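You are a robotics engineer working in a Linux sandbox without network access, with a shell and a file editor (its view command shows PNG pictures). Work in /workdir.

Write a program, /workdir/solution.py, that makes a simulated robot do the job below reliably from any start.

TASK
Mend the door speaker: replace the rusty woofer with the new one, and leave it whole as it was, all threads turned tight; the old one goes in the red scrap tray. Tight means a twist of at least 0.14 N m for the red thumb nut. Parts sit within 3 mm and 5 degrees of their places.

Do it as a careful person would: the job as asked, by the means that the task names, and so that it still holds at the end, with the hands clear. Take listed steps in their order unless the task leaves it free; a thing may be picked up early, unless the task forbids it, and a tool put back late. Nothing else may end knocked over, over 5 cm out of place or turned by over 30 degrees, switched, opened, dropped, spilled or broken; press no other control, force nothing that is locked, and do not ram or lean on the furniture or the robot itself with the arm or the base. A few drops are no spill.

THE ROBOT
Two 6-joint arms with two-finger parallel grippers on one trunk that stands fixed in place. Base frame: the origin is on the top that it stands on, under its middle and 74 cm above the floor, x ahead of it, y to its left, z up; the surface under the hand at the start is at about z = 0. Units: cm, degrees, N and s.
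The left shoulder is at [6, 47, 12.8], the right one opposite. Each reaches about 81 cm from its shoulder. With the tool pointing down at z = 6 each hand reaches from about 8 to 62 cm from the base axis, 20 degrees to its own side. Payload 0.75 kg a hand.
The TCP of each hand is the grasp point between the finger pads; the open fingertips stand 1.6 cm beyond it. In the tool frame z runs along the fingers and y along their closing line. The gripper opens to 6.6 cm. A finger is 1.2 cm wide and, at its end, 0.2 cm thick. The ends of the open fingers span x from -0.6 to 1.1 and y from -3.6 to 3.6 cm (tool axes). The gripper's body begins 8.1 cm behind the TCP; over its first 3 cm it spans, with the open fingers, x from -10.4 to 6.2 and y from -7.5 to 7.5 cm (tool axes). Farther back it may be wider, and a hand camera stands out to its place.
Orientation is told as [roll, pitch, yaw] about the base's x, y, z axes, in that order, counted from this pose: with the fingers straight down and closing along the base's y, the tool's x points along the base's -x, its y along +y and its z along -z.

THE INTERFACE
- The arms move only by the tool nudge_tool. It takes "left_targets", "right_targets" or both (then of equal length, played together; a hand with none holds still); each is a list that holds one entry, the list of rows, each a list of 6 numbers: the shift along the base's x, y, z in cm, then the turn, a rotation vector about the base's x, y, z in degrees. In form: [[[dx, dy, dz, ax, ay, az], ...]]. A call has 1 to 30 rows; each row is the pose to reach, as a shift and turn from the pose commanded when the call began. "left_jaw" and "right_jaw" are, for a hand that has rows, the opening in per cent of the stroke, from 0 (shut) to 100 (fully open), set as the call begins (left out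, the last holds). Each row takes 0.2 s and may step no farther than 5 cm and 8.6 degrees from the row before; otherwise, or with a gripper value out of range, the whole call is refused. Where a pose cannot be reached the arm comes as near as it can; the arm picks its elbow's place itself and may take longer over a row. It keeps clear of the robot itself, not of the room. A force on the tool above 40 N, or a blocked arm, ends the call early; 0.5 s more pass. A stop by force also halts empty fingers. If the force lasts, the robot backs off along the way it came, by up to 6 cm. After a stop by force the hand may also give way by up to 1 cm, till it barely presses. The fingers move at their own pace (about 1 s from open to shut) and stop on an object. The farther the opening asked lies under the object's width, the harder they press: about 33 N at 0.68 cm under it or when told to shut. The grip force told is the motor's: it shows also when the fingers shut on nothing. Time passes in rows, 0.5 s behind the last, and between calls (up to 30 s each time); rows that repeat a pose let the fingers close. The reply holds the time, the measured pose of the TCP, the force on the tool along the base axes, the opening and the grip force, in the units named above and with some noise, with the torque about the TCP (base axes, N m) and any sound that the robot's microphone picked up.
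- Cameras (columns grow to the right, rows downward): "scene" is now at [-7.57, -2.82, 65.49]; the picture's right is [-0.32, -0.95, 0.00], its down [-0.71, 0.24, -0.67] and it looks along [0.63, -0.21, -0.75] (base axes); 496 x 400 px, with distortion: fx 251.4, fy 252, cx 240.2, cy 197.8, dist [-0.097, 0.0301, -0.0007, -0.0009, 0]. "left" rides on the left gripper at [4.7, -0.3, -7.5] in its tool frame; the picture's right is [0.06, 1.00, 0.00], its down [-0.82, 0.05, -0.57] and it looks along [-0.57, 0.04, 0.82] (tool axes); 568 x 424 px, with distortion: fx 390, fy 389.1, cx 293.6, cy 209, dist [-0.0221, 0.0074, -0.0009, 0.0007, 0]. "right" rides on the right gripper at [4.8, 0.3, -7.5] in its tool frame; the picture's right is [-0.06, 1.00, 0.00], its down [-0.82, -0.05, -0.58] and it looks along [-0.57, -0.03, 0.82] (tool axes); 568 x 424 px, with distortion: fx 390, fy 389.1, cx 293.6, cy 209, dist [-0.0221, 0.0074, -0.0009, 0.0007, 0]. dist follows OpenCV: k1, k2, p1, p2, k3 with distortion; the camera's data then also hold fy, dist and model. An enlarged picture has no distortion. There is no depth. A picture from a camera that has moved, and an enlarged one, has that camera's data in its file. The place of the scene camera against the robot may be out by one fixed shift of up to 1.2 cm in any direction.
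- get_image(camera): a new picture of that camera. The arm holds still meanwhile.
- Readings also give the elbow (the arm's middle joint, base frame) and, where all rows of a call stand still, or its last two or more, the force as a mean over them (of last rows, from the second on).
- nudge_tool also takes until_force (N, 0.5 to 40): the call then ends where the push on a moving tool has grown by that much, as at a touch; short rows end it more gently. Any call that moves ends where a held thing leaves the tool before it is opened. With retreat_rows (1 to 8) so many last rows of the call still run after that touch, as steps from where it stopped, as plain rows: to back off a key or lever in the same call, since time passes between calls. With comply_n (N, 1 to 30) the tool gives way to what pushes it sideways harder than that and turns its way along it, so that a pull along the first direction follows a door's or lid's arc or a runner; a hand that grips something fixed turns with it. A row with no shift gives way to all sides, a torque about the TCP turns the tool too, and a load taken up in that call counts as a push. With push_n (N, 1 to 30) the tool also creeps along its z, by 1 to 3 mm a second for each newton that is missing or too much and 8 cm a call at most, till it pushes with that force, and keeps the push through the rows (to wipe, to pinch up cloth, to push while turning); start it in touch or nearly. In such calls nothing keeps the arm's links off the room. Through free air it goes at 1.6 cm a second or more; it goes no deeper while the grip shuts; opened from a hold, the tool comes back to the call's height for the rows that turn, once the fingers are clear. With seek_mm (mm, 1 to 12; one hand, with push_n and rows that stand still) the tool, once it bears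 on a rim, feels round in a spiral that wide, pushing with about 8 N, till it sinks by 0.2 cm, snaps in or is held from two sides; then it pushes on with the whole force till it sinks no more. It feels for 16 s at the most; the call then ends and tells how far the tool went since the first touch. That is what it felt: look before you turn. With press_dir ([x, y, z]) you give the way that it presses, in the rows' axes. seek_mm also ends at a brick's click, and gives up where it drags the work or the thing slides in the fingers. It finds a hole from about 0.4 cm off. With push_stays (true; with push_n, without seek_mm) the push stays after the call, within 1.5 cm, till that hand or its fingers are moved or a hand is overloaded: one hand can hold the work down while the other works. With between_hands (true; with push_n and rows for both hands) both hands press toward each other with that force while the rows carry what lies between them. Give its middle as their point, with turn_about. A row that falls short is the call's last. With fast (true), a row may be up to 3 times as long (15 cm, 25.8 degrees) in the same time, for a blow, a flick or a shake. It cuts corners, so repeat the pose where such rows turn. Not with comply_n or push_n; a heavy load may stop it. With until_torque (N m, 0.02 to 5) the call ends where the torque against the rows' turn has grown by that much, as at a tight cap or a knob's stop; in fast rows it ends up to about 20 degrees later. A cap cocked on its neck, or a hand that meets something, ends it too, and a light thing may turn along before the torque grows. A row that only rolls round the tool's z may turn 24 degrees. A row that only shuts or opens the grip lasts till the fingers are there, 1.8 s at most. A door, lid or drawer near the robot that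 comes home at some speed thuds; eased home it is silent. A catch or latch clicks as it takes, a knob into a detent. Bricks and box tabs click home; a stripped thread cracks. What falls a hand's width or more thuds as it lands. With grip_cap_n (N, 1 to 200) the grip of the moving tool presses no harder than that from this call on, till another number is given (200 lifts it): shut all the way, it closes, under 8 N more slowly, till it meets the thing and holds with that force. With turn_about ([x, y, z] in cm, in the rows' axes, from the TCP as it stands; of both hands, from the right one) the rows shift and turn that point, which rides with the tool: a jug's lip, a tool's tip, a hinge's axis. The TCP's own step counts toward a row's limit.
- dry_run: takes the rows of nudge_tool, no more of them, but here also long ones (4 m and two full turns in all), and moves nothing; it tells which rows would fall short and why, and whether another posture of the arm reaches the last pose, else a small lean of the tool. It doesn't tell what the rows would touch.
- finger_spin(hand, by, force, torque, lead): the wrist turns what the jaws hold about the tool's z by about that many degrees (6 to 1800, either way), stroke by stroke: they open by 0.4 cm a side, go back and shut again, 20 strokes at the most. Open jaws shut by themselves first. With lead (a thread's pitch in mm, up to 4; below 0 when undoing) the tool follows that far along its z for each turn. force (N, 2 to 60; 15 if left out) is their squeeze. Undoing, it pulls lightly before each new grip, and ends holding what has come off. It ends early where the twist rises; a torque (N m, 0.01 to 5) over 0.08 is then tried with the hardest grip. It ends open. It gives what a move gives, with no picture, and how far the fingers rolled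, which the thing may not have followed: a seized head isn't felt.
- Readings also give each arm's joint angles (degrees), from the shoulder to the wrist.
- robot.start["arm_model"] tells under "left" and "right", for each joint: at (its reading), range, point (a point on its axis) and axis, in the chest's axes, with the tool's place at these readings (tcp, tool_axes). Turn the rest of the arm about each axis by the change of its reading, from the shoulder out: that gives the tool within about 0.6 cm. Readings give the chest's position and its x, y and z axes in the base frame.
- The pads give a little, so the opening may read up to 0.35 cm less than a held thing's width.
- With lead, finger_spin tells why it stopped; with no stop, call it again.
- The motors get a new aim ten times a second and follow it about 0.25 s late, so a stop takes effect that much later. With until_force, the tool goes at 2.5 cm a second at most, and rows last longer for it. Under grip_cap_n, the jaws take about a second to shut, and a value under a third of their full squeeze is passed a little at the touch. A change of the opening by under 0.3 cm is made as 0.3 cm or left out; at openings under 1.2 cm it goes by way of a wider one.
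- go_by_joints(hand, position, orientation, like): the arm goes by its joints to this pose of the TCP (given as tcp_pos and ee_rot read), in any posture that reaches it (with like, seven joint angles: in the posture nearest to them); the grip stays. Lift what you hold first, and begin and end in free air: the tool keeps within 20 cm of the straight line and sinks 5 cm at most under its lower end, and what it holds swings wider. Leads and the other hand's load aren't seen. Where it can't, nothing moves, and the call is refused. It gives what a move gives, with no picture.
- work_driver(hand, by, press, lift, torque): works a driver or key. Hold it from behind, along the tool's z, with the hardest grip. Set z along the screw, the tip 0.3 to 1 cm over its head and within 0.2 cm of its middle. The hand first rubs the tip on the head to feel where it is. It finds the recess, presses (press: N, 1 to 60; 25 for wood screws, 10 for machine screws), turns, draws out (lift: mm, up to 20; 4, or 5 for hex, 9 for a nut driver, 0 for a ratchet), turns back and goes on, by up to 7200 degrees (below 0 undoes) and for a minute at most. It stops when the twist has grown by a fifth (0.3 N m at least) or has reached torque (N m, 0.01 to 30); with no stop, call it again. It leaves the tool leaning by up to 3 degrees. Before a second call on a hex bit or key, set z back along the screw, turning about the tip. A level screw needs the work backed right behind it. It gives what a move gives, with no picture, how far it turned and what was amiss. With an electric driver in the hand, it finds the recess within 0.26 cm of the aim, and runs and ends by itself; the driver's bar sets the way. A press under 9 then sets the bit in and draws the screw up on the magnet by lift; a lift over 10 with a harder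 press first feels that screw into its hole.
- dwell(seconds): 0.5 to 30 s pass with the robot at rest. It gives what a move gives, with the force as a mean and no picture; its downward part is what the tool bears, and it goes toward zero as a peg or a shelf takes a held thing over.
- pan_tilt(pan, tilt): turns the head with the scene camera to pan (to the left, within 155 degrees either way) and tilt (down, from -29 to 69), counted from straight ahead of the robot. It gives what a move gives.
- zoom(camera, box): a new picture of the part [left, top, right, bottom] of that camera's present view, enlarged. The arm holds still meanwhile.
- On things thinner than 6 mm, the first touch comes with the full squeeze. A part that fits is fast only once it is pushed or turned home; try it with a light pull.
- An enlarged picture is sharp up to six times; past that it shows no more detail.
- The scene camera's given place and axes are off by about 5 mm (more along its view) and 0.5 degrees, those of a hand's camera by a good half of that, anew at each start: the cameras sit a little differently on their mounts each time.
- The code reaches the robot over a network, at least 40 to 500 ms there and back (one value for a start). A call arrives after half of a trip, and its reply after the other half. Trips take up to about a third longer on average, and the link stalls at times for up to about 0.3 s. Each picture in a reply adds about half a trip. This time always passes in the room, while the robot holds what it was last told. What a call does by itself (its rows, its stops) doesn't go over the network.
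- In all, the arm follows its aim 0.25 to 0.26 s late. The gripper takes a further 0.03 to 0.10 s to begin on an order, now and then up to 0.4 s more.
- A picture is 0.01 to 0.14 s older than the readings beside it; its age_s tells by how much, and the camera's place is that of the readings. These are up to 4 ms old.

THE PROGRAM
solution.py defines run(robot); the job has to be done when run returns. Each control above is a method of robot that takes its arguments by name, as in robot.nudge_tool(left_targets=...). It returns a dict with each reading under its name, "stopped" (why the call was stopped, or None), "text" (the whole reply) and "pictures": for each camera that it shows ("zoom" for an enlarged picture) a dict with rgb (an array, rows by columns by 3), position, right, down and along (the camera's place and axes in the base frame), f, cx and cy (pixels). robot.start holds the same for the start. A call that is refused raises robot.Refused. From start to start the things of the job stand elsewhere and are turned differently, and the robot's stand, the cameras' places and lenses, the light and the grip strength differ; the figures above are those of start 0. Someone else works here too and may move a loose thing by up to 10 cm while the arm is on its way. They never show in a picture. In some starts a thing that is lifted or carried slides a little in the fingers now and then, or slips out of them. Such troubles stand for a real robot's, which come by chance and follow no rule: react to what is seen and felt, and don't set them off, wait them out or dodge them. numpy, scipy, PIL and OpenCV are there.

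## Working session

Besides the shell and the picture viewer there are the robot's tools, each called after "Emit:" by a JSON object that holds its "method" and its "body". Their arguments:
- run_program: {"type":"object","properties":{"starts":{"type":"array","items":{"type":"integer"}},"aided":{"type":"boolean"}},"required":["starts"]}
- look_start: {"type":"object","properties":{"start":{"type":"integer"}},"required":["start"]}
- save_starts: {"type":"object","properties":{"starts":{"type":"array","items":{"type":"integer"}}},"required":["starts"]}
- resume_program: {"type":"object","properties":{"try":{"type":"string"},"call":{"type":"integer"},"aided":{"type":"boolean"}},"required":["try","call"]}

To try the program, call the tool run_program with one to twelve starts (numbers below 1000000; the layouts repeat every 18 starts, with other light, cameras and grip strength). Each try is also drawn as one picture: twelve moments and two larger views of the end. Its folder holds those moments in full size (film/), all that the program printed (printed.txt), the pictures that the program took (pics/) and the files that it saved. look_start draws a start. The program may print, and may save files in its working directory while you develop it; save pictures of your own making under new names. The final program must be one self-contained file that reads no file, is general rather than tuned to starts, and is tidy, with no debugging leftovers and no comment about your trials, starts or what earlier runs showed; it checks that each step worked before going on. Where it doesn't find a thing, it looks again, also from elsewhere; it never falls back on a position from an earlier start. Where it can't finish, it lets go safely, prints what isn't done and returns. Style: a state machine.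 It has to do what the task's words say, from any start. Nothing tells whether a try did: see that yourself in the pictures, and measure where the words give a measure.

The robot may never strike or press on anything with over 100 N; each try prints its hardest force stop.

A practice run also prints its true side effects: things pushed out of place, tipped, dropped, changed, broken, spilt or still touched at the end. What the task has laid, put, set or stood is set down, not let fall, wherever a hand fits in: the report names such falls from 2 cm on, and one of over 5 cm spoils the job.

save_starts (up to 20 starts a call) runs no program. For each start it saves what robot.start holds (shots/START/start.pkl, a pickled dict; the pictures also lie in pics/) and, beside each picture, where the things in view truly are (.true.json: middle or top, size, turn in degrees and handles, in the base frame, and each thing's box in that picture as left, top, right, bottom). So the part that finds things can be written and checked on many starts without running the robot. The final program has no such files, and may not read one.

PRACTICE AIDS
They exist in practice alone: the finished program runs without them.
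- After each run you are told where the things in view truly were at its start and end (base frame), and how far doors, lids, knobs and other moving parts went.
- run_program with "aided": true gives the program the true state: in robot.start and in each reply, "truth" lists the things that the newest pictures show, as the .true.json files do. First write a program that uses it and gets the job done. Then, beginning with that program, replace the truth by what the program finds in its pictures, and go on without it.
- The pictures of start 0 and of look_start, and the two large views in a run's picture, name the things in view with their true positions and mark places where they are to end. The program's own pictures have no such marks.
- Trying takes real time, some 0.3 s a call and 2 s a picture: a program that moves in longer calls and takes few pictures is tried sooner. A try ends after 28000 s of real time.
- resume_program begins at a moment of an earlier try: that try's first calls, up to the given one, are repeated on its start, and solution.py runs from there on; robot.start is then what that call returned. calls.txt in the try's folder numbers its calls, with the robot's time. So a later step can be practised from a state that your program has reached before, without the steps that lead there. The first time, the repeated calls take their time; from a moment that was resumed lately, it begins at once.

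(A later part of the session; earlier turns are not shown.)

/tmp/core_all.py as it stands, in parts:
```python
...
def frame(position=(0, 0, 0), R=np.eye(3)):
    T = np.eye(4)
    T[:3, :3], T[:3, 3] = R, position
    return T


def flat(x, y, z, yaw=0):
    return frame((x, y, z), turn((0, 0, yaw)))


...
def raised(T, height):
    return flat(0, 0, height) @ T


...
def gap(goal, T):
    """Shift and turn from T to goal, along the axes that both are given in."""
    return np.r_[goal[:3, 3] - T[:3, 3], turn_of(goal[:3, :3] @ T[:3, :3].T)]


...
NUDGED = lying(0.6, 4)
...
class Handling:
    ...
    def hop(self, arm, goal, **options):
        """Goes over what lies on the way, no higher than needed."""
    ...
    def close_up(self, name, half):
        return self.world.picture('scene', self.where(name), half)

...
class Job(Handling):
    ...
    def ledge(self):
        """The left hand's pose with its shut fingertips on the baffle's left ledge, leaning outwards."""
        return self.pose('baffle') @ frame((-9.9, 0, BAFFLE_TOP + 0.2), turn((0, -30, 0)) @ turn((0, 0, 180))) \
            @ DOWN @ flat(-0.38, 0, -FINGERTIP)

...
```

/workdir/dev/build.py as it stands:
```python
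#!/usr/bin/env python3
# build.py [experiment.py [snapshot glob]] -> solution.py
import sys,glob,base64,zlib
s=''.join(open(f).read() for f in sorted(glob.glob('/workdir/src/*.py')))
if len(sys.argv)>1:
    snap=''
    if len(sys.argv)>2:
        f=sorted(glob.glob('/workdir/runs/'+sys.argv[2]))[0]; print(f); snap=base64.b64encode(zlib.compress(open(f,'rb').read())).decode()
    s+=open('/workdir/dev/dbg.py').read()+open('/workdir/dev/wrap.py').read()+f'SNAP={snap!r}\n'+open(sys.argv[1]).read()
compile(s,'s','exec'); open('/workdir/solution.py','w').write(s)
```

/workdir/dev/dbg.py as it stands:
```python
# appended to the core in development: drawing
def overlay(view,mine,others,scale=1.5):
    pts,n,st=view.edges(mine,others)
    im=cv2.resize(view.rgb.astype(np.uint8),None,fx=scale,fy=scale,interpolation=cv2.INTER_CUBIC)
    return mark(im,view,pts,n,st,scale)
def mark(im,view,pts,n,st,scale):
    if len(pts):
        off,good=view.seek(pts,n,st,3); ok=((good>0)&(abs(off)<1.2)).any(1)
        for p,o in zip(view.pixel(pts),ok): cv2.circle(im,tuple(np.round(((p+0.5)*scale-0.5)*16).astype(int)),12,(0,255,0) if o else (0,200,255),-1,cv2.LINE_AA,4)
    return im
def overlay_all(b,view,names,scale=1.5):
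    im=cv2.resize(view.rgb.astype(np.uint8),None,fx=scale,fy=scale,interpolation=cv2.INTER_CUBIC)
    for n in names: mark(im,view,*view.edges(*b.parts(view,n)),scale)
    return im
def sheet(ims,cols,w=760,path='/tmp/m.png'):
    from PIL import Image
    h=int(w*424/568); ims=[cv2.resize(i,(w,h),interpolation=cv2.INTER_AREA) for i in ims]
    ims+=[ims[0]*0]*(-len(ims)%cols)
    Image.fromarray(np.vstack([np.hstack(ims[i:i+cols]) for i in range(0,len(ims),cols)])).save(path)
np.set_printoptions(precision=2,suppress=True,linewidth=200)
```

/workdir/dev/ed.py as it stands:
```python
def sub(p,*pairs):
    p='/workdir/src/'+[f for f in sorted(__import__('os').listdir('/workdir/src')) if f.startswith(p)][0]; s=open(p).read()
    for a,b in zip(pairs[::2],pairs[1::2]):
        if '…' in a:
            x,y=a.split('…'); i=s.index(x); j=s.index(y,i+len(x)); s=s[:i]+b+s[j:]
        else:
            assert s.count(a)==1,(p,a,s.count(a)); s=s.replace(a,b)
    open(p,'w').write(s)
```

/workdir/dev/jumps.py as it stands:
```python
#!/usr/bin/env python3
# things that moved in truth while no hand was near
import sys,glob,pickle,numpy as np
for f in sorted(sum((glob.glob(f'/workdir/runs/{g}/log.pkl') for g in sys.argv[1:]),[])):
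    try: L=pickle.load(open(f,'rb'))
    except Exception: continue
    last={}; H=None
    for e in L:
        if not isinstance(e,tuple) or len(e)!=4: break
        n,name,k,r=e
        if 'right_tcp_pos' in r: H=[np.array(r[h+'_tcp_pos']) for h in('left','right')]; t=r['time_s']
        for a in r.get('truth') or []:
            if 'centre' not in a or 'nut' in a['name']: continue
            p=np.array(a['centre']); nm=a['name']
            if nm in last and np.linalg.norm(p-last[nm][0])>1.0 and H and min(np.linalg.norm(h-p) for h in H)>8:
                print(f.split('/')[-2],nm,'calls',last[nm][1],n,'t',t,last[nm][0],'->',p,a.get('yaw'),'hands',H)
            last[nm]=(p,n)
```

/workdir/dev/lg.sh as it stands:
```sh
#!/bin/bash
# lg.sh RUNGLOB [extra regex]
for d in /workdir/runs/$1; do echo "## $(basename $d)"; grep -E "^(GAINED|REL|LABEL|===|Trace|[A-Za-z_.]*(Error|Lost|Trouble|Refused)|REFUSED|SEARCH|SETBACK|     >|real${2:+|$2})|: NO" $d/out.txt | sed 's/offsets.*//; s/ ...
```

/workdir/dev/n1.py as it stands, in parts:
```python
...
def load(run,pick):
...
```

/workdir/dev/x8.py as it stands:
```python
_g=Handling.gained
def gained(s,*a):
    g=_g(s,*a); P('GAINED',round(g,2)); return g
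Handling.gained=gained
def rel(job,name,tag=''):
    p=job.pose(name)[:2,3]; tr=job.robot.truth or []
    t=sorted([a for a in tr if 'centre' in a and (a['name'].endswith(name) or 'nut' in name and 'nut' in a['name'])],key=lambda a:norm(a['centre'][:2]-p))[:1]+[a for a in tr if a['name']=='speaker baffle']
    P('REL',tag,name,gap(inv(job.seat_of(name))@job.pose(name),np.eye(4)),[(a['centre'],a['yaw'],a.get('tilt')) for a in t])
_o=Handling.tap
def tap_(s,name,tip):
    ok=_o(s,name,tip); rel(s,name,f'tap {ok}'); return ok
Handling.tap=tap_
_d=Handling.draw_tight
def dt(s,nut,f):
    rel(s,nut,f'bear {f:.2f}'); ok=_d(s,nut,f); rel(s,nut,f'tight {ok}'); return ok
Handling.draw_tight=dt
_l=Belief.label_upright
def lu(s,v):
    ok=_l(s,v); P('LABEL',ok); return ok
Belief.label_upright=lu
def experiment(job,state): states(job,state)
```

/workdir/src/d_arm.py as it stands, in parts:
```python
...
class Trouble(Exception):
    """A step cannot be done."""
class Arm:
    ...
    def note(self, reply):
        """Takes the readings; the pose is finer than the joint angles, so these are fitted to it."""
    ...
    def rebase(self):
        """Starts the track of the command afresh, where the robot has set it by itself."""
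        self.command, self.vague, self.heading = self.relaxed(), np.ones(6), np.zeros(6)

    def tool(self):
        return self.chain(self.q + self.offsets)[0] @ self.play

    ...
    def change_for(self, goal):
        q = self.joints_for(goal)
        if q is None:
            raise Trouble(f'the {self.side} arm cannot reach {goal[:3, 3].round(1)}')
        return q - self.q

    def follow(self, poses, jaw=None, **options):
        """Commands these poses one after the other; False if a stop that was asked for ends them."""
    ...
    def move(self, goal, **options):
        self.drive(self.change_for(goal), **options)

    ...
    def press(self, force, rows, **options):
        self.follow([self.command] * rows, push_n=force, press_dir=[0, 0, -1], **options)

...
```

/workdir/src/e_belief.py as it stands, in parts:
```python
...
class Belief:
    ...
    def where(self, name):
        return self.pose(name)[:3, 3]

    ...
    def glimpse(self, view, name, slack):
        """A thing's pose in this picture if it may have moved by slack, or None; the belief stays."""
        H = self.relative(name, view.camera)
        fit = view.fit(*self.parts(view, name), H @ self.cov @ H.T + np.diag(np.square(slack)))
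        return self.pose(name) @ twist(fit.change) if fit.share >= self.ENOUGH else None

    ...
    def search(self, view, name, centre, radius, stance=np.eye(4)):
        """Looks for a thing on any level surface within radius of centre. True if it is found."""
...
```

```bash
cd /workdir && W=150 dev/lg.sh '028_start[13]' | sed "s/np.float64//g" | grep -v "stops so far" | grep -v "^REL"
```

```text
## 028_start1
=== survey call 0 t 0.0 
SEARCH 3 scene board True [ 31.33 -15.94 0. -0. -0. -90.46]
SEARCH 7 scene baffle True [ 29.06 -15.78 1.2 -0. -0. -90.62]
SEARCH 9 scene tray True [ 32.82 -40.2 1.2 -0. -0. 179.46]
SEARCH 11 scene new woofer True [ 32.69 8.2 1.2 0. 0. -44.09]
SEARCH 15 scene new woofer True [ 32.26 7.94 1.2 -0. 0.01 -43.7 ]
=== calibrate call 15 t 8.7 
 see 25 right new woofer: NO 0/0 -> [ 32.64 8.73 1.2 -0. 0.01 -43.66]
=== fetch call 35 t 62.1 
=== uncover call 56 t 94.8 
 > heard: pop
GAINED 2.1
=== park_cover call 80 t 141.2 
 see 87 right board: NO 0/0 0/0 -> [ 31.2 -15.1 -0. -0. -0.01 -90.2 ]
=== undo call 95 t 165.2 
GAINED 0.99
=== park_nut call 152 t 278.6 
=== undo call 162 t 290.1 
GAINED 1.05
=== park_nut call 220 t 409.8 
SEARCH 232 scene baffle True [ 29.08 -15.57 1.2 -0. -0. -91.2 ]
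=== scrap call 232 t 421.6 
GAINED 2.09
SEARCH 259 scene baffle True [ 29.03 -15.57 1.2 -0. 0. -91.2 ]
=== seat call 259 t 466.6 
LABEL True
SEARCH 290 scene baffle True [ 29.02 -15.57 1.19 -0. -0. -91.22]
=== start_nut call 290 t 514.0 
=== tighten call 309 t 546.3 
SEARCH 369 scene baffle True [ 28.92 -15.66 1.2 -0. -0. -91.8 ]
=== start_nut call 369 t 636.0 
=== tighten call 387 t 676.0 
=== close call 450 t 771.5 
 > heard: snap
=== inspect call 484 t 821.6 
=== end call 490 t 829.5 
real 905.3310494422913 cpu 63.184801286
## 028_start3
=== survey call 0 t 0.0 
SEARCH 3 scene board True [ 36.28 -15.01 0. 0. -0. -90.17]
SEARCH 7 scene baffle True [ 34.12 -15.73 1.2 -0. 0. -89.95]
SEARCH 9 scene tray True [ 38.13 -40.24 1.2 0. -0.01 -179.87]
SEARCH 11 scene new woofer True [ 33.88 10.94 1.2 -0. 0. -26.53]
SEARCH 15 scene new woofer True [ 33.92 11.02 1.19 -0.01 0. -26.61]
=== calibrate call 15 t 4.8 
 see 25 right new woofer: NO 0/0 -> [ 34.33 11.63 1.2 -0.01 0. -26.25]
=== fetch call 35 t 55.7 
 see 49 left board: NO 0/8 0/8 -> [ 36.84 -14.74 -0.01 0.01 0.01 -89.85]
=== uncover call 57 t 87.9 
 > heard: pop
GAINED 2.1
=== park_cover call 83 t 134.9 
 see 89 right board: NO 0/0 0/0 -> [ 36.89 -14.75 -0.01 0.01 0.01 -89.98]
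SEARCH 99 scene tray False 
=== undo call 99 t 152.6 
GAINED 1.33
=== park_nut call 157 t 256.2 
=== undo call 167 t 266.6 
GAINED 1.11
=== park_nut call 227 t 385.2 
=== scrap call 237 t 396.5 
GAINED 2.19
SEARCH 264 scene baffle True [ 34.72 -15.11 1.19 -0. -0. -91.06]
=== seat call 264 t 435.6 
 see 275 right board: NO 0/9 0/9 -> [ 36.95 -14.66 -0.01 0.01 0. -89.92]
LABEL True
=== start_nut call 296 t 484.7 
=== tighten call 317 t 511.1 
=== start_nut call 378 t 604.9 
=== tighten call 406 t 649.3 
=== close call 466 t 738.2 
 > heard: snap
SETBACK close Trouble('stopped in row 1 (right hand): the force on the tool passed its limit at 40 N (the readings are from after the stop); the comma
=== recover call 496 t 776.1 
=== inspect call 501 t 785.3 
=== end call 505 t 785.3 
real 867.3348388671875 cpu 52.035739524
```

```bash
cd /workdir
python3 - <<'E'
import sys; sys.path.insert(0,'/workdir/dev')
from ed import sub
sub('d',
"""        if stopped or 'push_n' in options:
            self.rebase()
        if stopped and not any(key.startswith('until') for key in options):
            raise Trouble(stopped)
        return not stopped
""","""        if stopped or 'push_n' in options:
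            self.rebase()
        if stopped and not any(key.startswith('until') for key in options):
            raise Trouble(stopped)
        if norm(gap(self.command, self.read)[:3]) > 6:
            self.rebase()
            raise Trouble(f'the {self.side} arm does not follow')
        return not stopped
""",
"""    def sink(self, depth):""","""    def unbend(self, goal):
        \"\"\"Goes to an upright pose by the joints, the only way out of a stretched elbow.\"\"\"
        like = np.insert(self.q + self.change_for(goal), 2, 0).tolist()
        self.note(self.robot.go_by_joints(hand=self.side, position=goal[:3, 3].tolist(), orientation=[0, 0, 0], like=like))
        self.rebase()

    def sink(self, depth):""",
"""    def jaws(self""","""    def ease(self):
        \"\"\"Takes the push off again after a press.\"\"\"
        self.press(1, 8)

    def jaws(self""")
sub('d',"def unbend","def fold")
sub('f',"""        if norm(gap(aside, arm.tool())[:3]) > 4:
            self.hop(arm, aside)
""","""        if arm.q[2] < STRETCHED:
            arm.fold(aside)
        elif norm(gap(aside, arm.tool())[:3]) > 4:
            self.hop(arm, aside)
""",
"WRIST = 165 ","STRETCHED = 20            # the elbow's angle under which straight moves fail\nWRIST = 165 ",
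"""                world.search(self.close_up(name, 26), name, self.where(name), 11)
""","""                near = self.close_up(name, 26)
                if world.glimpse(near, name, NUDGED) is None:
                    world.search(near, name, self.where(name), 11)
""")
sub('g',"""        left.move(self.ledge() @ flat(0, 0, -10), speed=8)
""","""        left.ease()
        left.move(self.ledge() @ flat(0, 0, -10), speed=8)
""",
"""        if 'snap' not in right.heard:
            right.follow([raised(right.command, -0.2 * i) for i in range(1, 16)], until_force=9)
""","""        right.ease()
""")
E
python3 - <<'E'
import pickle,glob,numpy as np
for f in sorted(glob.glob('/workdir/runs/02[38]_*/log.pkl')):
    log=pickle.load(open(f,'rb'))
    print(f,[min([l[3][h+'_joint angles'][3] for l in log[1:] if h+'_joint angles' in l[3]] or [0]) for h in ('left','right')])
E
python3 dev/build.py dev/x8.py
```

```text
/workdir/runs/023_start0/log.pkl [103.4, 103.8]
/workdir/runs/023_start2/log.pkl [0, 0]
/workdir/runs/023_start7/log.pkl [53.8, 33.1]
/workdir/runs/028_start1/log.pkl [34.6, 46.1]
/workdir/runs/028_start2/log.pkl [1.2, 59.3]
/workdir/runs/028_start3/log.pkl [39.1, 55.5]
```

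```bash
cd /workdir && python3 - <<'E'
import sys; sys.path.insert(0,'/workdir/dev')
from ed import sub
sub('f',"STRETCHED = 20            # the elbow's angle under which straight moves fail\n","","arm.q[2] < STRETCHED","arm.q[2] < arm.STRETCHED")
sub('d',"""    BENT = np""","""    STRETCHED = 24                                      # the elbow's angle under which straight moves fail
    BENT = np""",
"""        self.tip = frame(""","""        self.limits[2, 0] = self.STRETCHED
        self.tip = frame(""")
E
sed -i "s/'go_by_joints'//" dev/wrap.py; python3 dev/build.py dev/x8.py
```

```text
(no output)
```

Emit:
{"method": "run_program", "body": {"starts": [2,4,5,6,8,9,10,11,12,13,14,15], "aided": true}}

```text
start 2: the program ran to its end; ended at 824 s after 506 calls; force stops 0; side effects: none; picture: runs/029_start2/film.png
truly, at the start (base frame, cm): new woofer middle [37.7, 5.8, 3.6], turned 78.0 degrees; grey splash cover middle [33.8, -14.8, 8.1], turned -90.0 degrees; scrap top [37.8, -39.1, 1.6], turned -90.0 degrees; speaker baffle middle [33.8, -14.8, 3.5], turned -90.0 degrees; red scrap tray middle [37.8, -39.1, 2.6], turned -90.0 degrees; green work board middle [35.8, -14.8, 0.6], turned -90.0 degrees; green work shorts middle [33.2, 33.1, 3.4], its own corners (two of the hem, then the upper outer ends) [[32.2, 28.5, 0.1], [45.1, 29.4, 0.1], [45.0, 39.8, 0.5], [30.2, 42.4, 0.2]], the middle of its top edge [40.8, 35.1, 0.1], 18% lying open; speaker leaflet middle [62.8, -14.5, 13.3], turned -92.0 degrees
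truly, at the end (base frame, cm): new woofer middle [33.5, -15.0, 6.7], turned -91.0 degrees; grey splash cover middle [33.5, -15.0, 8.1], turned -91.0 degrees; rusty woofer middle [38.3, -39.3, 4.0], turned -91.0 degrees; scrap top [37.8, -39.1, 1.6], turned -90.0 degrees; green work shorts middle [33.2, 33.1, 3.4], its own corners (two of the hem, then the upper outer ends) [[32.2, 28.5, 0.1], [45.1, 29.4, 0.1], [45.0, 39.8, 0.5], [30.2, 42.4, 0.2]], the middle of its top edge [40.8, 35.1, 0.1], 18% lying open; red scrap tray middle [37.8, -39.1, 2.6], turned -90.0 degrees; speaker baffle middle [33.5, -15.0, 3.5], turned -91.0 degrees; green work board middle [35.8, -14.8, 0.6], turned -90.0 degrees
The speaker is mended.

start 4: the program ran to its end; ended at 819 s after 481 calls; force stops 0; side effects: none; picture: runs/029_start4/film.png
truly, at the start (base frame, cm): new woofer middle [29.3, 11.8, 3.6], turned 80.0 degrees; grey splash cover middle [28.8, -14.8, 8.1], turned -90.0 degrees; scrap top [32.8, -39.1, 1.6], turned -90.0 degrees; speaker baffle middle [28.8, -14.8, 3.5], turned -90.0 degrees; green work board middle [30.8, -14.8, 0.6], turned -90.0 degrees; speaker leaflet middle [57.1, -11.4, 13.3], turned -88.0 degrees; red scrap tray middle [32.8, -39.1, 2.6], turned -90.0 degrees; green work shorts middle [28.2, 33.1, 3.4], its own corners (two of the hem, then the upper outer ends) [[27.2, 28.5, 0.1], [40.1, 29.4, 0.1], [40.0, 39.8, 0.5], [25.2, 42.4, 0.2]], the middle of its top edge [35.8, 35.1, 0.1], 18% lying open
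truly, at the end (base frame, cm): new woofer middle [28.7, -14.9, 6.7], turned -90.0 degrees; grey splash cover middle [28.7, -15.0, 8.1], turned -90.0 degrees; rusty woofer middle [33.2, -39.3, 4.0], turned -90.0 degrees; scrap top [32.8, -39.1, 1.6], turned -90.0 degrees; green work shorts middle [28.2, 33.1, 3.4], its own corners (two of the hem, then the upper outer ends) [[27.2, 28.5, 0.1], [40.1, 29.4, 0.1], [40.0, 39.8, 0.5], [25.2, 42.4, 0.2]], the middle of its top edge [35.8, 35.1, 0.1], 18% lying open; red scrap tray middle [32.8, -39.1, 2.6], turned -90.0 degrees; speaker baffle middle [28.7, -15.0, 3.5], turned -90.0 degrees; green work board middle [30.8, -14.8, 0.6], turned -90.0 degrees
The speaker is mended.

start 5: the program ran to its end; ended at 972 s after 502 calls; force stops 0; side effects: none; picture: runs/029_start5/film.png
truly, at the start (base frame, cm): new woofer middle [28.2, 11.7, 3.6], turned 76.0 degrees; grey splash cover middle [28.8, -14.8, 8.1], turned -90.0 degrees; scrap top [32.8, -39.1, 1.6], turned -90.0 degrees; red scrap tray middle [32.8, -39.1, 2.6], turned -90.0 degrees; green work shorts middle [28.2, 33.1, 3.4], its own corners (two of the hem, then the upper outer ends) [[27.2, 28.5, 0.1], [40.1, 29.4, 0.1], [40.0, 39.8, 0.5], [25.2, 42.4, 0.2]], the middle of its top edge [35.8, 35.1, 0.1], 18% lying open; speaker baffle middle [28.8, -14.8, 3.5], turned -90.0 degrees; green work board middle [30.8, -14.8, 0.6], turned -90.0 degrees; speaker leaflet middle [57.2, -12.6, 13.3], turned -87.0 degrees
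truly, at the end (base frame, cm): new woofer middle [28.6, -15.2, 6.7], turned -90.0 degrees; grey splash cover middle [28.6, -15.3, 8.1], turned -90.0 degrees; rusty woofer middle [33.2, -39.2, 4.0], turned -91.0 degrees; scrap top [32.8, -39.1, 1.6], turned -90.0 degrees; green work shorts middle [28.2, 33.1, 3.4], its own corners (two of the hem, then the upper outer ends) [[27.2, 28.5, 0.1], [40.1, 29.4, 0.1], [40.0, 39.8, 0.5], [25.2, 42.4, 0.2]], the middle of its top edge [35.8, 35.1, 0.1], 18% lying open; red scrap tray middle [32.8, -39.1, 2.6], turned -90.0 degrees; speaker baffle middle [28.6, -15.3, 3.5], turned -90.0 degrees; green work board middle [30.8, -14.8, 0.6], turned -90.0 degrees
The speaker is mended.

start 6: the program ran to its end; ended at 822 s after 554 calls; force stops 0; side effects: none; picture: runs/029_start6/film.png
truly, at the start (base frame, cm): new woofer middle [37.5, 7.2, 3.6], turned 41.0 degrees; grey splash cover middle [33.8, -14.8, 8.1], turned -90.0 degrees; scrap top [37.8, -39.1, 1.6], turned -90.0 degrees; green work shorts middle [33.2, 33.1, 3.4], its own corners (two of the hem, then the upper outer ends) [[32.2, 28.5, 0.1], [45.1, 29.4, 0.1], [45.0, 39.8, 0.5], [30.2, 42.4, 0.2]], the middle of its top edge [40.8, 35.1, 0.1], 18% lying open; red scrap tray middle [37.8, -39.1, 2.6], turned -90.0 degrees; speaker baffle middle [33.8, -14.8, 3.5], turned -90.0 degrees; green work board middle [35.8, -14.8, 0.6], turned -90.0 degrees; speaker leaflet middle [61.2, -20.2, 13.3], turned -90.0 degrees
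truly, at the end (base frame, cm): new woofer middle [33.0, -15.2, 6.7], turned -90.0 degrees; grey splash cover middle [33.0, -15.2, 8.1], turned -91.0 degrees; rusty woofer middle [38.1, -39.2, 4.0], turned -91.0 degrees; scrap top [37.8, -39.1, 1.6], turned -90.0 degrees; green work shorts middle [33.2, 33.1, 3.4], its own corners (two of the hem, then the upper outer ends) [[32.2, 28.5, 0.1], [45.1, 29.4, 0.1], [45.0, 39.8, 0.5], [30.2, 42.4, 0.2]], the middle of its top edge [40.8, 35.1, 0.1], 18% lying open; red scrap tray middle [37.8, -39.1, 2.6], turned -90.0 degrees; speaker baffle middle [33.0, -15.2, 3.5], turned -91.0 degrees; green work board middle [35.8, -14.8, 0.6], turned -90.0 degrees
The speaker is mended.

start 8: the program ran to its end; ended at 914 s after 539 calls; force stops 0; side effects: none; picture: runs/029_start8/film.png
truly, at the start (base frame, cm): new woofer middle [31.6, 10.1, 3.6], turned 19.0 degrees; grey splash cover middle [33.8, -9.8, 8.1], turned -90.0 degrees; scrap top [37.8, -34.1, 1.6], turned -90.0 degrees; speaker baffle middle [33.8, -9.8, 3.5], turned -90.0 degrees; red scrap tray middle [37.8, -34.1, 2.6], turned -90.0 degrees; green work board middle [35.8, -9.8, 0.6], turned -90.0 degrees; speaker leaflet middle [62.6, -8.7, 13.3], turned -88.0 degrees; green work shorts middle [33.2, 38.1, 3.4], its own corners (two of the hem, then the upper outer ends) [[32.2, 33.5, 0.1], [45.1, 34.4, 0.1], [45.0, 44.8, 0.5], [30.2, 47.4, 0.2]], the middle of its top edge [40.8, 40.1, 0.1], 18% lying open
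truly, at the end (base frame, cm): new woofer middle [33.1, -10.0, 6.7], turned -90.0 degrees; grey splash cover middle [33.1, -10.0, 8.1], turned -90.0 degrees; rusty woofer middle [38.1, -34.2, 4.0], turned -90.0 degrees; scrap top [37.8, -34.1, 1.6], turned -90.0 degrees; green work shorts middle [33.2, 38.1, 3.4], its own corners (two of the hem, then the upper outer ends) [[32.2, 33.5, 0.1], [45.1, 34.4, 0.1], [45.0, 44.8, 0.5], [30.2, 47.4, 0.2]], the middle of its top edge [40.8, 40.1, 0.1], 18% lying open; red scrap tray middle [37.8, -34.1, 2.6], turned -90.0 degrees; speaker baffle middle [33.1, -10.0, 3.5], turned -90.0 degrees; green work board middle [35.8, -9.8, 0.6], turned -90.0 degrees
Setback in seat: the new woofer does not go down on the baffle
The speaker is mended.

start 9: the program ran to its end; ended at 796 s after 508 calls; force stops 0; side effects: none; picture: runs/029_start9/film.png
truly, at the start (base frame, cm): new woofer middle [38.4, 10.8, 3.6], turned 36.0 degrees; grey splash cover middle [33.8, -14.8, 8.1], turned -90.0 degrees; scrap top [37.8, -39.1, 1.6], turned -90.0 degrees; speaker baffle middle [33.8, -14.8, 3.5], turned -90.0 degrees; green work board middle [35.8, -14.8, 0.6], turned -90.0 degrees; red scrap tray middle [37.8, -39.1, 2.6], turned -90.0 degrees; green work shorts middle [33.2, 33.1, 3.4], its own corners (two of the hem, then the upper outer ends) [[32.2, 28.5, 0.1], [45.1, 29.4, 0.1], [45.0, 39.9, 0.5], [30.2, 42.4, 0.2]], the middle of its top edge [40.8, 35.1, 0.1], 18% lying open; speaker leaflet middle [63.0, -13.8, 13.3], turned -90.0 degrees
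truly, at the end (base frame, cm): new woofer middle [33.5, -15.1, 6.7], turned -92.0 degrees; grey splash cover middle [33.4, -15.1, 8.1], turned -92.0 degrees; rusty woofer middle [38.0, -39.1, 4.0], turned -91.0 degrees; scrap top [37.8, -39.1, 1.6], turned -90.0 degrees; green work shorts middle [33.2, 33.1, 3.4], its own corners (two of the hem, then the upper outer ends) [[32.2, 28.5, 0.1], [45.1, 29.4, 0.1], [45.0, 39.9, 0.5], [30.2, 42.4, 0.2]], the middle of its top edge [40.8, 35.1, 0.1], 18% lying open; red scrap tray middle [37.8, -39.1, 2.6], turned -90.0 degrees; speaker baffle middle [33.4, -15.1, 3.5], turned -92.0 degrees; green work board middle [35.8, -14.8, 0.6], turned -90.0 degrees
The speaker is mended.

start 10: the program ran to its end; ended at 904 s after 487 calls; force stops 0; side effects: none; picture: runs/029_start10/film.png
truly, at the start (base frame, cm): new woofer middle [39.4, 12.3, 3.6], turned 81.0 degrees; grey splash cover middle [33.8, -14.8, 8.1], turned -90.0 degrees; scrap top [37.8, -39.1, 1.6], turned -90.0 degrees; red scrap tray middle [37.8, -39.1, 2.6], turned -90.0 degrees; green work shorts middle [33.2, 33.1, 3.4], its own corners (two of the hem, then the upper outer ends) [[32.2, 28.5, 0.1], [45.1, 29.4, 0.1], [45.0, 39.8, 0.5], [30.2, 42.4, 0.2]], the middle of its top edge [40.8, 35.1, 0.1], 18% lying open; speaker baffle middle [33.8, -14.8, 3.5], turned -90.0 degrees; green work board middle [35.8, -14.8, 0.6], turned -90.0 degrees; speaker leaflet middle [62.3, -9.7, 13.3], turned -88.0 degrees
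truly, at the end (base frame, cm): new woofer middle [33.2, -15.1, 6.7], turned -89.0 degrees; grey splash cover middle [33.2, -15.1, 8.1], turned -90.0 degrees; rusty woofer middle [37.8, -39.0, 4.0], turned -90.0 degrees; scrap top [37.8, -39.1, 1.6], turned -90.0 degrees; green work shorts middle [33.2, 33.1, 3.4], its own corners (two of the hem, then the upper outer ends) [[32.2, 28.5, 0.1], [45.1, 29.4, 0.1], [45.0, 39.8, 0.5], [30.2, 42.4, 0.2]], the middle of its top edge [40.8, 35.1, 0.1], 18% lying open; red scrap tray middle [37.8, -39.1, 2.6], turned -90.0 degrees; speaker baffle middle [33.2, -15.1, 3.5], turned -90.0 degrees; green work board middle [35.8, -14.8, 0.6], turned -90.0 degrees
The speaker is mended.

start 11: the program ran to its end; ended at 774 s after 492 calls; force stops 0; side effects: none; picture: runs/029_start11/film.png
truly, at the start (base frame, cm): new woofer middle [35.4, 10.4, 3.6], turned -63.0 degrees; grey splash cover middle [33.8, -14.8, 8.1], turned -90.0 degrees; scrap top [37.8, -39.1, 1.6], turned -90.0 degrees; speaker baffle middle [33.8, -14.8, 3.5], turned -90.0 degrees; green work board middle [35.8, -14.8, 0.6], turned -90.0 degrees; red scrap tray middle [37.8, -39.1, 2.6], turned -90.0 degrees; green work shorts middle [33.2, 33.1, 3.4], its own corners (two of the hem, then the upper outer ends) [[32.2, 28.5, 0.1], [45.1, 29.4, 0.1], [45.0, 39.9, 0.5], [30.2, 42.4, 0.2]], the middle of its top edge [40.8, 35.1, 0.1], 18% lying open; speaker leaflet middle [62.6, -16.6, 13.3], turned -89.0 degrees
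truly, at the end (base frame, cm): new woofer middle [33.6, -14.8, 6.7], turned -90.0 degrees; grey splash cover middle [33.6, -14.9, 8.1], turned -90.0 degrees; rusty woofer middle [38.4, -39.2, 4.0], turned -95.0 degrees; scrap top [37.6, -39.1, 1.6], turned -90.0 degrees; green work shorts middle [33.2, 33.1, 3.4], its own corners (two of the hem, then the upper outer ends) [[32.2, 28.5, 0.1], [45.1, 29.4, 0.1], [45.0, 39.9, 0.5], [30.2, 42.4, 0.2]], the middle of its top edge [40.8, 35.1, 0.1], 18% lying open; red scrap tray middle [37.6, -39.1, 2.6], turned -90.0 degrees; speaker baffle middle [33.6, -14.9, 3.5], turned -90.0 degrees; green work board middle [35.8, -14.8, 0.6], turned -90.0 degrees
The speaker is mended.

start 12: the program ran to its end; ended at 795 s after 488 calls; force stops 0; side effects: none; picture: runs/029_start12/film.png
truly, at the start (base frame, cm): new woofer middle [33.4, 6.0, 3.6], turned 26.0 degrees; grey splash cover middle [28.8, -14.8, 8.1], turned -90.0 degrees; scrap top [32.8, -39.1, 1.6], turned -90.0 degrees; red scrap tray middle [32.8, -39.1, 2.6], turned -90.0 degrees; green work shorts middle [28.2, 33.1, 3.4], its own corners (two of the hem, then the upper outer ends) [[27.2, 28.5, 0.1], [40.1, 29.4, 0.1], [40.0, 39.9, 0.5], [25.2, 42.4, 0.2]], the middle of its top edge [35.8, 35.1, 0.1], 18% lying open; speaker baffle middle [28.8, -14.8, 3.5], turned -90.0 degrees; green work board middle [30.8, -14.8, 0.6], turned -90.0 degrees; speaker leaflet middle [56.8, -14.9, 13.3], turned -90.0 degrees
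truly, at the end (base frame, cm): new woofer middle [28.6, -15.0, 6.7], turned -89.0 degrees; grey splash cover middle [28.6, -15.1, 8.1], turned -90.0 degrees; rusty woofer middle [33.1, -39.2, 4.0], turned -90.0 degrees; scrap top [32.8, -39.1, 1.6], turned -90.0 degrees; green work shorts middle [28.2, 33.1, 3.4], its own corners (two of the hem, then the upper outer ends) [[27.2, 28.5, 0.1], [40.1, 29.4, 0.1], [40.0, 39.9, 0.5], [25.2, 42.4, 0.2]], the middle of its top edge [35.8, 35.1, 0.1], 18% lying open; red scrap tray middle [32.8, -39.1, 2.6], turned -90.0 degrees; speaker baffle middle [28.6, -15.1, 3.5], turned -90.0 degrees; green work board middle [30.8, -14.8, 0.6], turned -90.0 degrees; speaker leaflet middle [56.8, -14.9, 13.3], turned -90.0 degrees
The speaker is mended.

start 13: the program ran to its end; ended at 1003 s after 597 calls; force stops 0; side effects: none; picture: runs/029_start13/film.png
truly, at the start (base frame, cm): new woofer middle [37.7, 13.9, 3.6], turned -150.0 degrees; grey splash cover middle [33.8, -9.8, 8.1], turned -90.0 degrees; scrap top [37.8, -34.1, 1.6], turned -90.0 degrees; speaker baffle middle [33.8, -9.8, 3.5], turned -90.0 degrees; green work board middle [35.8, -9.8, 0.6], turned -90.0 degrees; red scrap tray middle [37.8, -34.1, 2.6], turned -90.0 degrees; speaker leaflet middle [62.4, -13.2, 13.3], turned -91.0 degrees; green work shorts middle [33.2, 38.1, 3.4], its own corners (two of the hem, then the upper outer ends) [[32.2, 33.5, 0.1], [45.1, 34.4, 0.1], [45.0, 44.9, 0.5], [30.2, 47.4, 0.2]], the middle of its top edge [40.8, 40.1, 0.1], 18% lying open
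truly, at the end (base frame, cm): new woofer middle [33.1, -10.9, 6.7], turned -90.0 degrees; grey splash cover middle [33.1, -10.8, 8.1], turned -90.0 degrees; rusty woofer middle [37.8, -34.1, 4.0], turned -90.0 degrees; scrap top [37.8, -34.1, 1.6], turned -90.0 degrees; green work shorts middle [33.2, 38.1, 3.4], its own corners (two of the hem, then the upper outer ends) [[32.2, 33.5, 0.1], [45.1, 34.4, 0.1], [45.0, 44.9, 0.5], [30.2, 47.4, 0.2]], the middle of its top edge [40.8, 40.1, 0.1], 18% lying open; red scrap tray middle [37.8, -34.1, 2.6], turned -90.0 degrees; speaker baffle middle [33.1, -10.8, 3.5], turned -90.0 degrees; green work board middle [35.8, -9.8, 0.6], turned -90.0 degrees
The speaker is mended.

start 14: the program ran to its end; ended at 757 s after 484 calls; force stops 0; side effects: none; picture: runs/029_start14/film.png
truly, at the start (base frame, cm): new woofer middle [36.2, 12.5, 3.6], turned -171.0 degrees; grey splash cover middle [28.8, -14.8, 8.1], turned -90.0 degrees; scrap top [32.8, -39.1, 1.6], turned -90.0 degrees; green work shorts middle [28.2, 33.1, 3.4], its own corners (two of the hem, then the upper outer ends) [[27.2, 28.5, 0.1], [40.1, 29.4, 0.1], [40.0, 39.8, 0.5], [25.2, 42.4, 0.2]], the middle of its top edge [35.8, 35.1, 0.1], 18% lying open; red scrap tray middle [32.8, -39.1, 2.6], turned -90.0 degrees; speaker baffle middle [28.8, -14.8, 3.5], turned -90.0 degrees; green work board middle [30.8, -14.8, 0.6], turned -90.0 degrees; speaker leaflet middle [56.9, -10.4, 13.3], turned -91.0 degrees
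truly, at the end (base frame, cm): new woofer middle [28.7, -15.0, 6.7], turned -90.0 degrees; grey splash cover middle [28.6, -15.0, 8.1], turned -90.0 degrees; rusty woofer middle [32.9, -39.1, 4.0], turned -90.0 degrees; scrap top [32.8, -39.1, 1.6], turned -90.0 degrees; green work shorts middle [28.2, 33.1, 3.4], its own corners (two of the hem, then the upper outer ends) [[27.2, 28.5, 0.1], [40.1, 29.4, 0.1], [40.0, 39.8, 0.5], [25.2, 42.4, 0.2]], the middle of its top edge [35.8, 35.1, 0.1], 18% lying open; red scrap tray middle [32.8, -39.1, 2.6], turned -90.0 degrees; speaker baffle middle [28.6, -15.0, 3.5], turned -90.0 degrees; green work board middle [30.8, -14.8, 0.6], turned -90.0 degrees
The speaker is mended.

start 15: the program ran to its end; ended at 904 s after 605 calls; force stops 0; side effects: none; picture: runs/029_start15/film.png
truly, at the start (base frame, cm): new woofer middle [35.6, 6.3, 3.6], turned -150.0 degrees; grey splash cover middle [28.8, -14.8, 8.1], turned -90.0 degrees; scrap top [32.8, -39.1, 1.6], turned -90.0 degrees; red scrap tray middle [32.8, -39.1, 2.6], turned -90.0 degrees; green work shorts middle [28.2, 33.1, 3.4], its own corners (two of the hem, then the upper outer ends) [[27.2, 28.5, 0.1], [40.1, 29.4, 0.1], [40.0, 39.9, 0.5], [25.2, 42.4, 0.2]], the middle of its top edge [35.8, 35.1, 0.1], 18% lying open; speaker baffle middle [28.8, -14.8, 3.5], turned -90.0 degrees; green work board middle [30.8, -14.8, 0.6], turned -90.0 degrees; speaker leaflet middle [57.4, -14.4, 13.3], turned -88.0 degrees
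truly, at the end (base frame, cm): new woofer middle [28.3, -15.3, 6.7], turned -91.0 degrees; grey splash cover middle [28.3, -15.4, 8.1], turned -91.0 degrees; rusty woofer middle [33.0, -39.2, 4.0], turned -91.0 degrees; scrap top [32.9, -39.1, 1.6], turned -90.0 degrees; green work shorts middle [28.2, 33.1, 3.4], its own corners (two of the hem, then the upper outer ends) [[27.2, 28.5, 0.1], [40.1, 29.4, 0.1], [40.0, 39.9, 0.5], [25.2, 42.4, 0.2]], the middle of its top edge [35.8, 35.1, 0.1], 18% lying open; red scrap tray middle [32.9, -39.1, 2.6], turned -90.0 degrees; speaker baffle middle [28.3, -15.4, 3.5], turned -91.0 degrees; green work board middle [30.8, -14.8, 0.6], turned -90.0 degrees
Setback in close: the cover does not go onto its seat
The speaker is mended.
```

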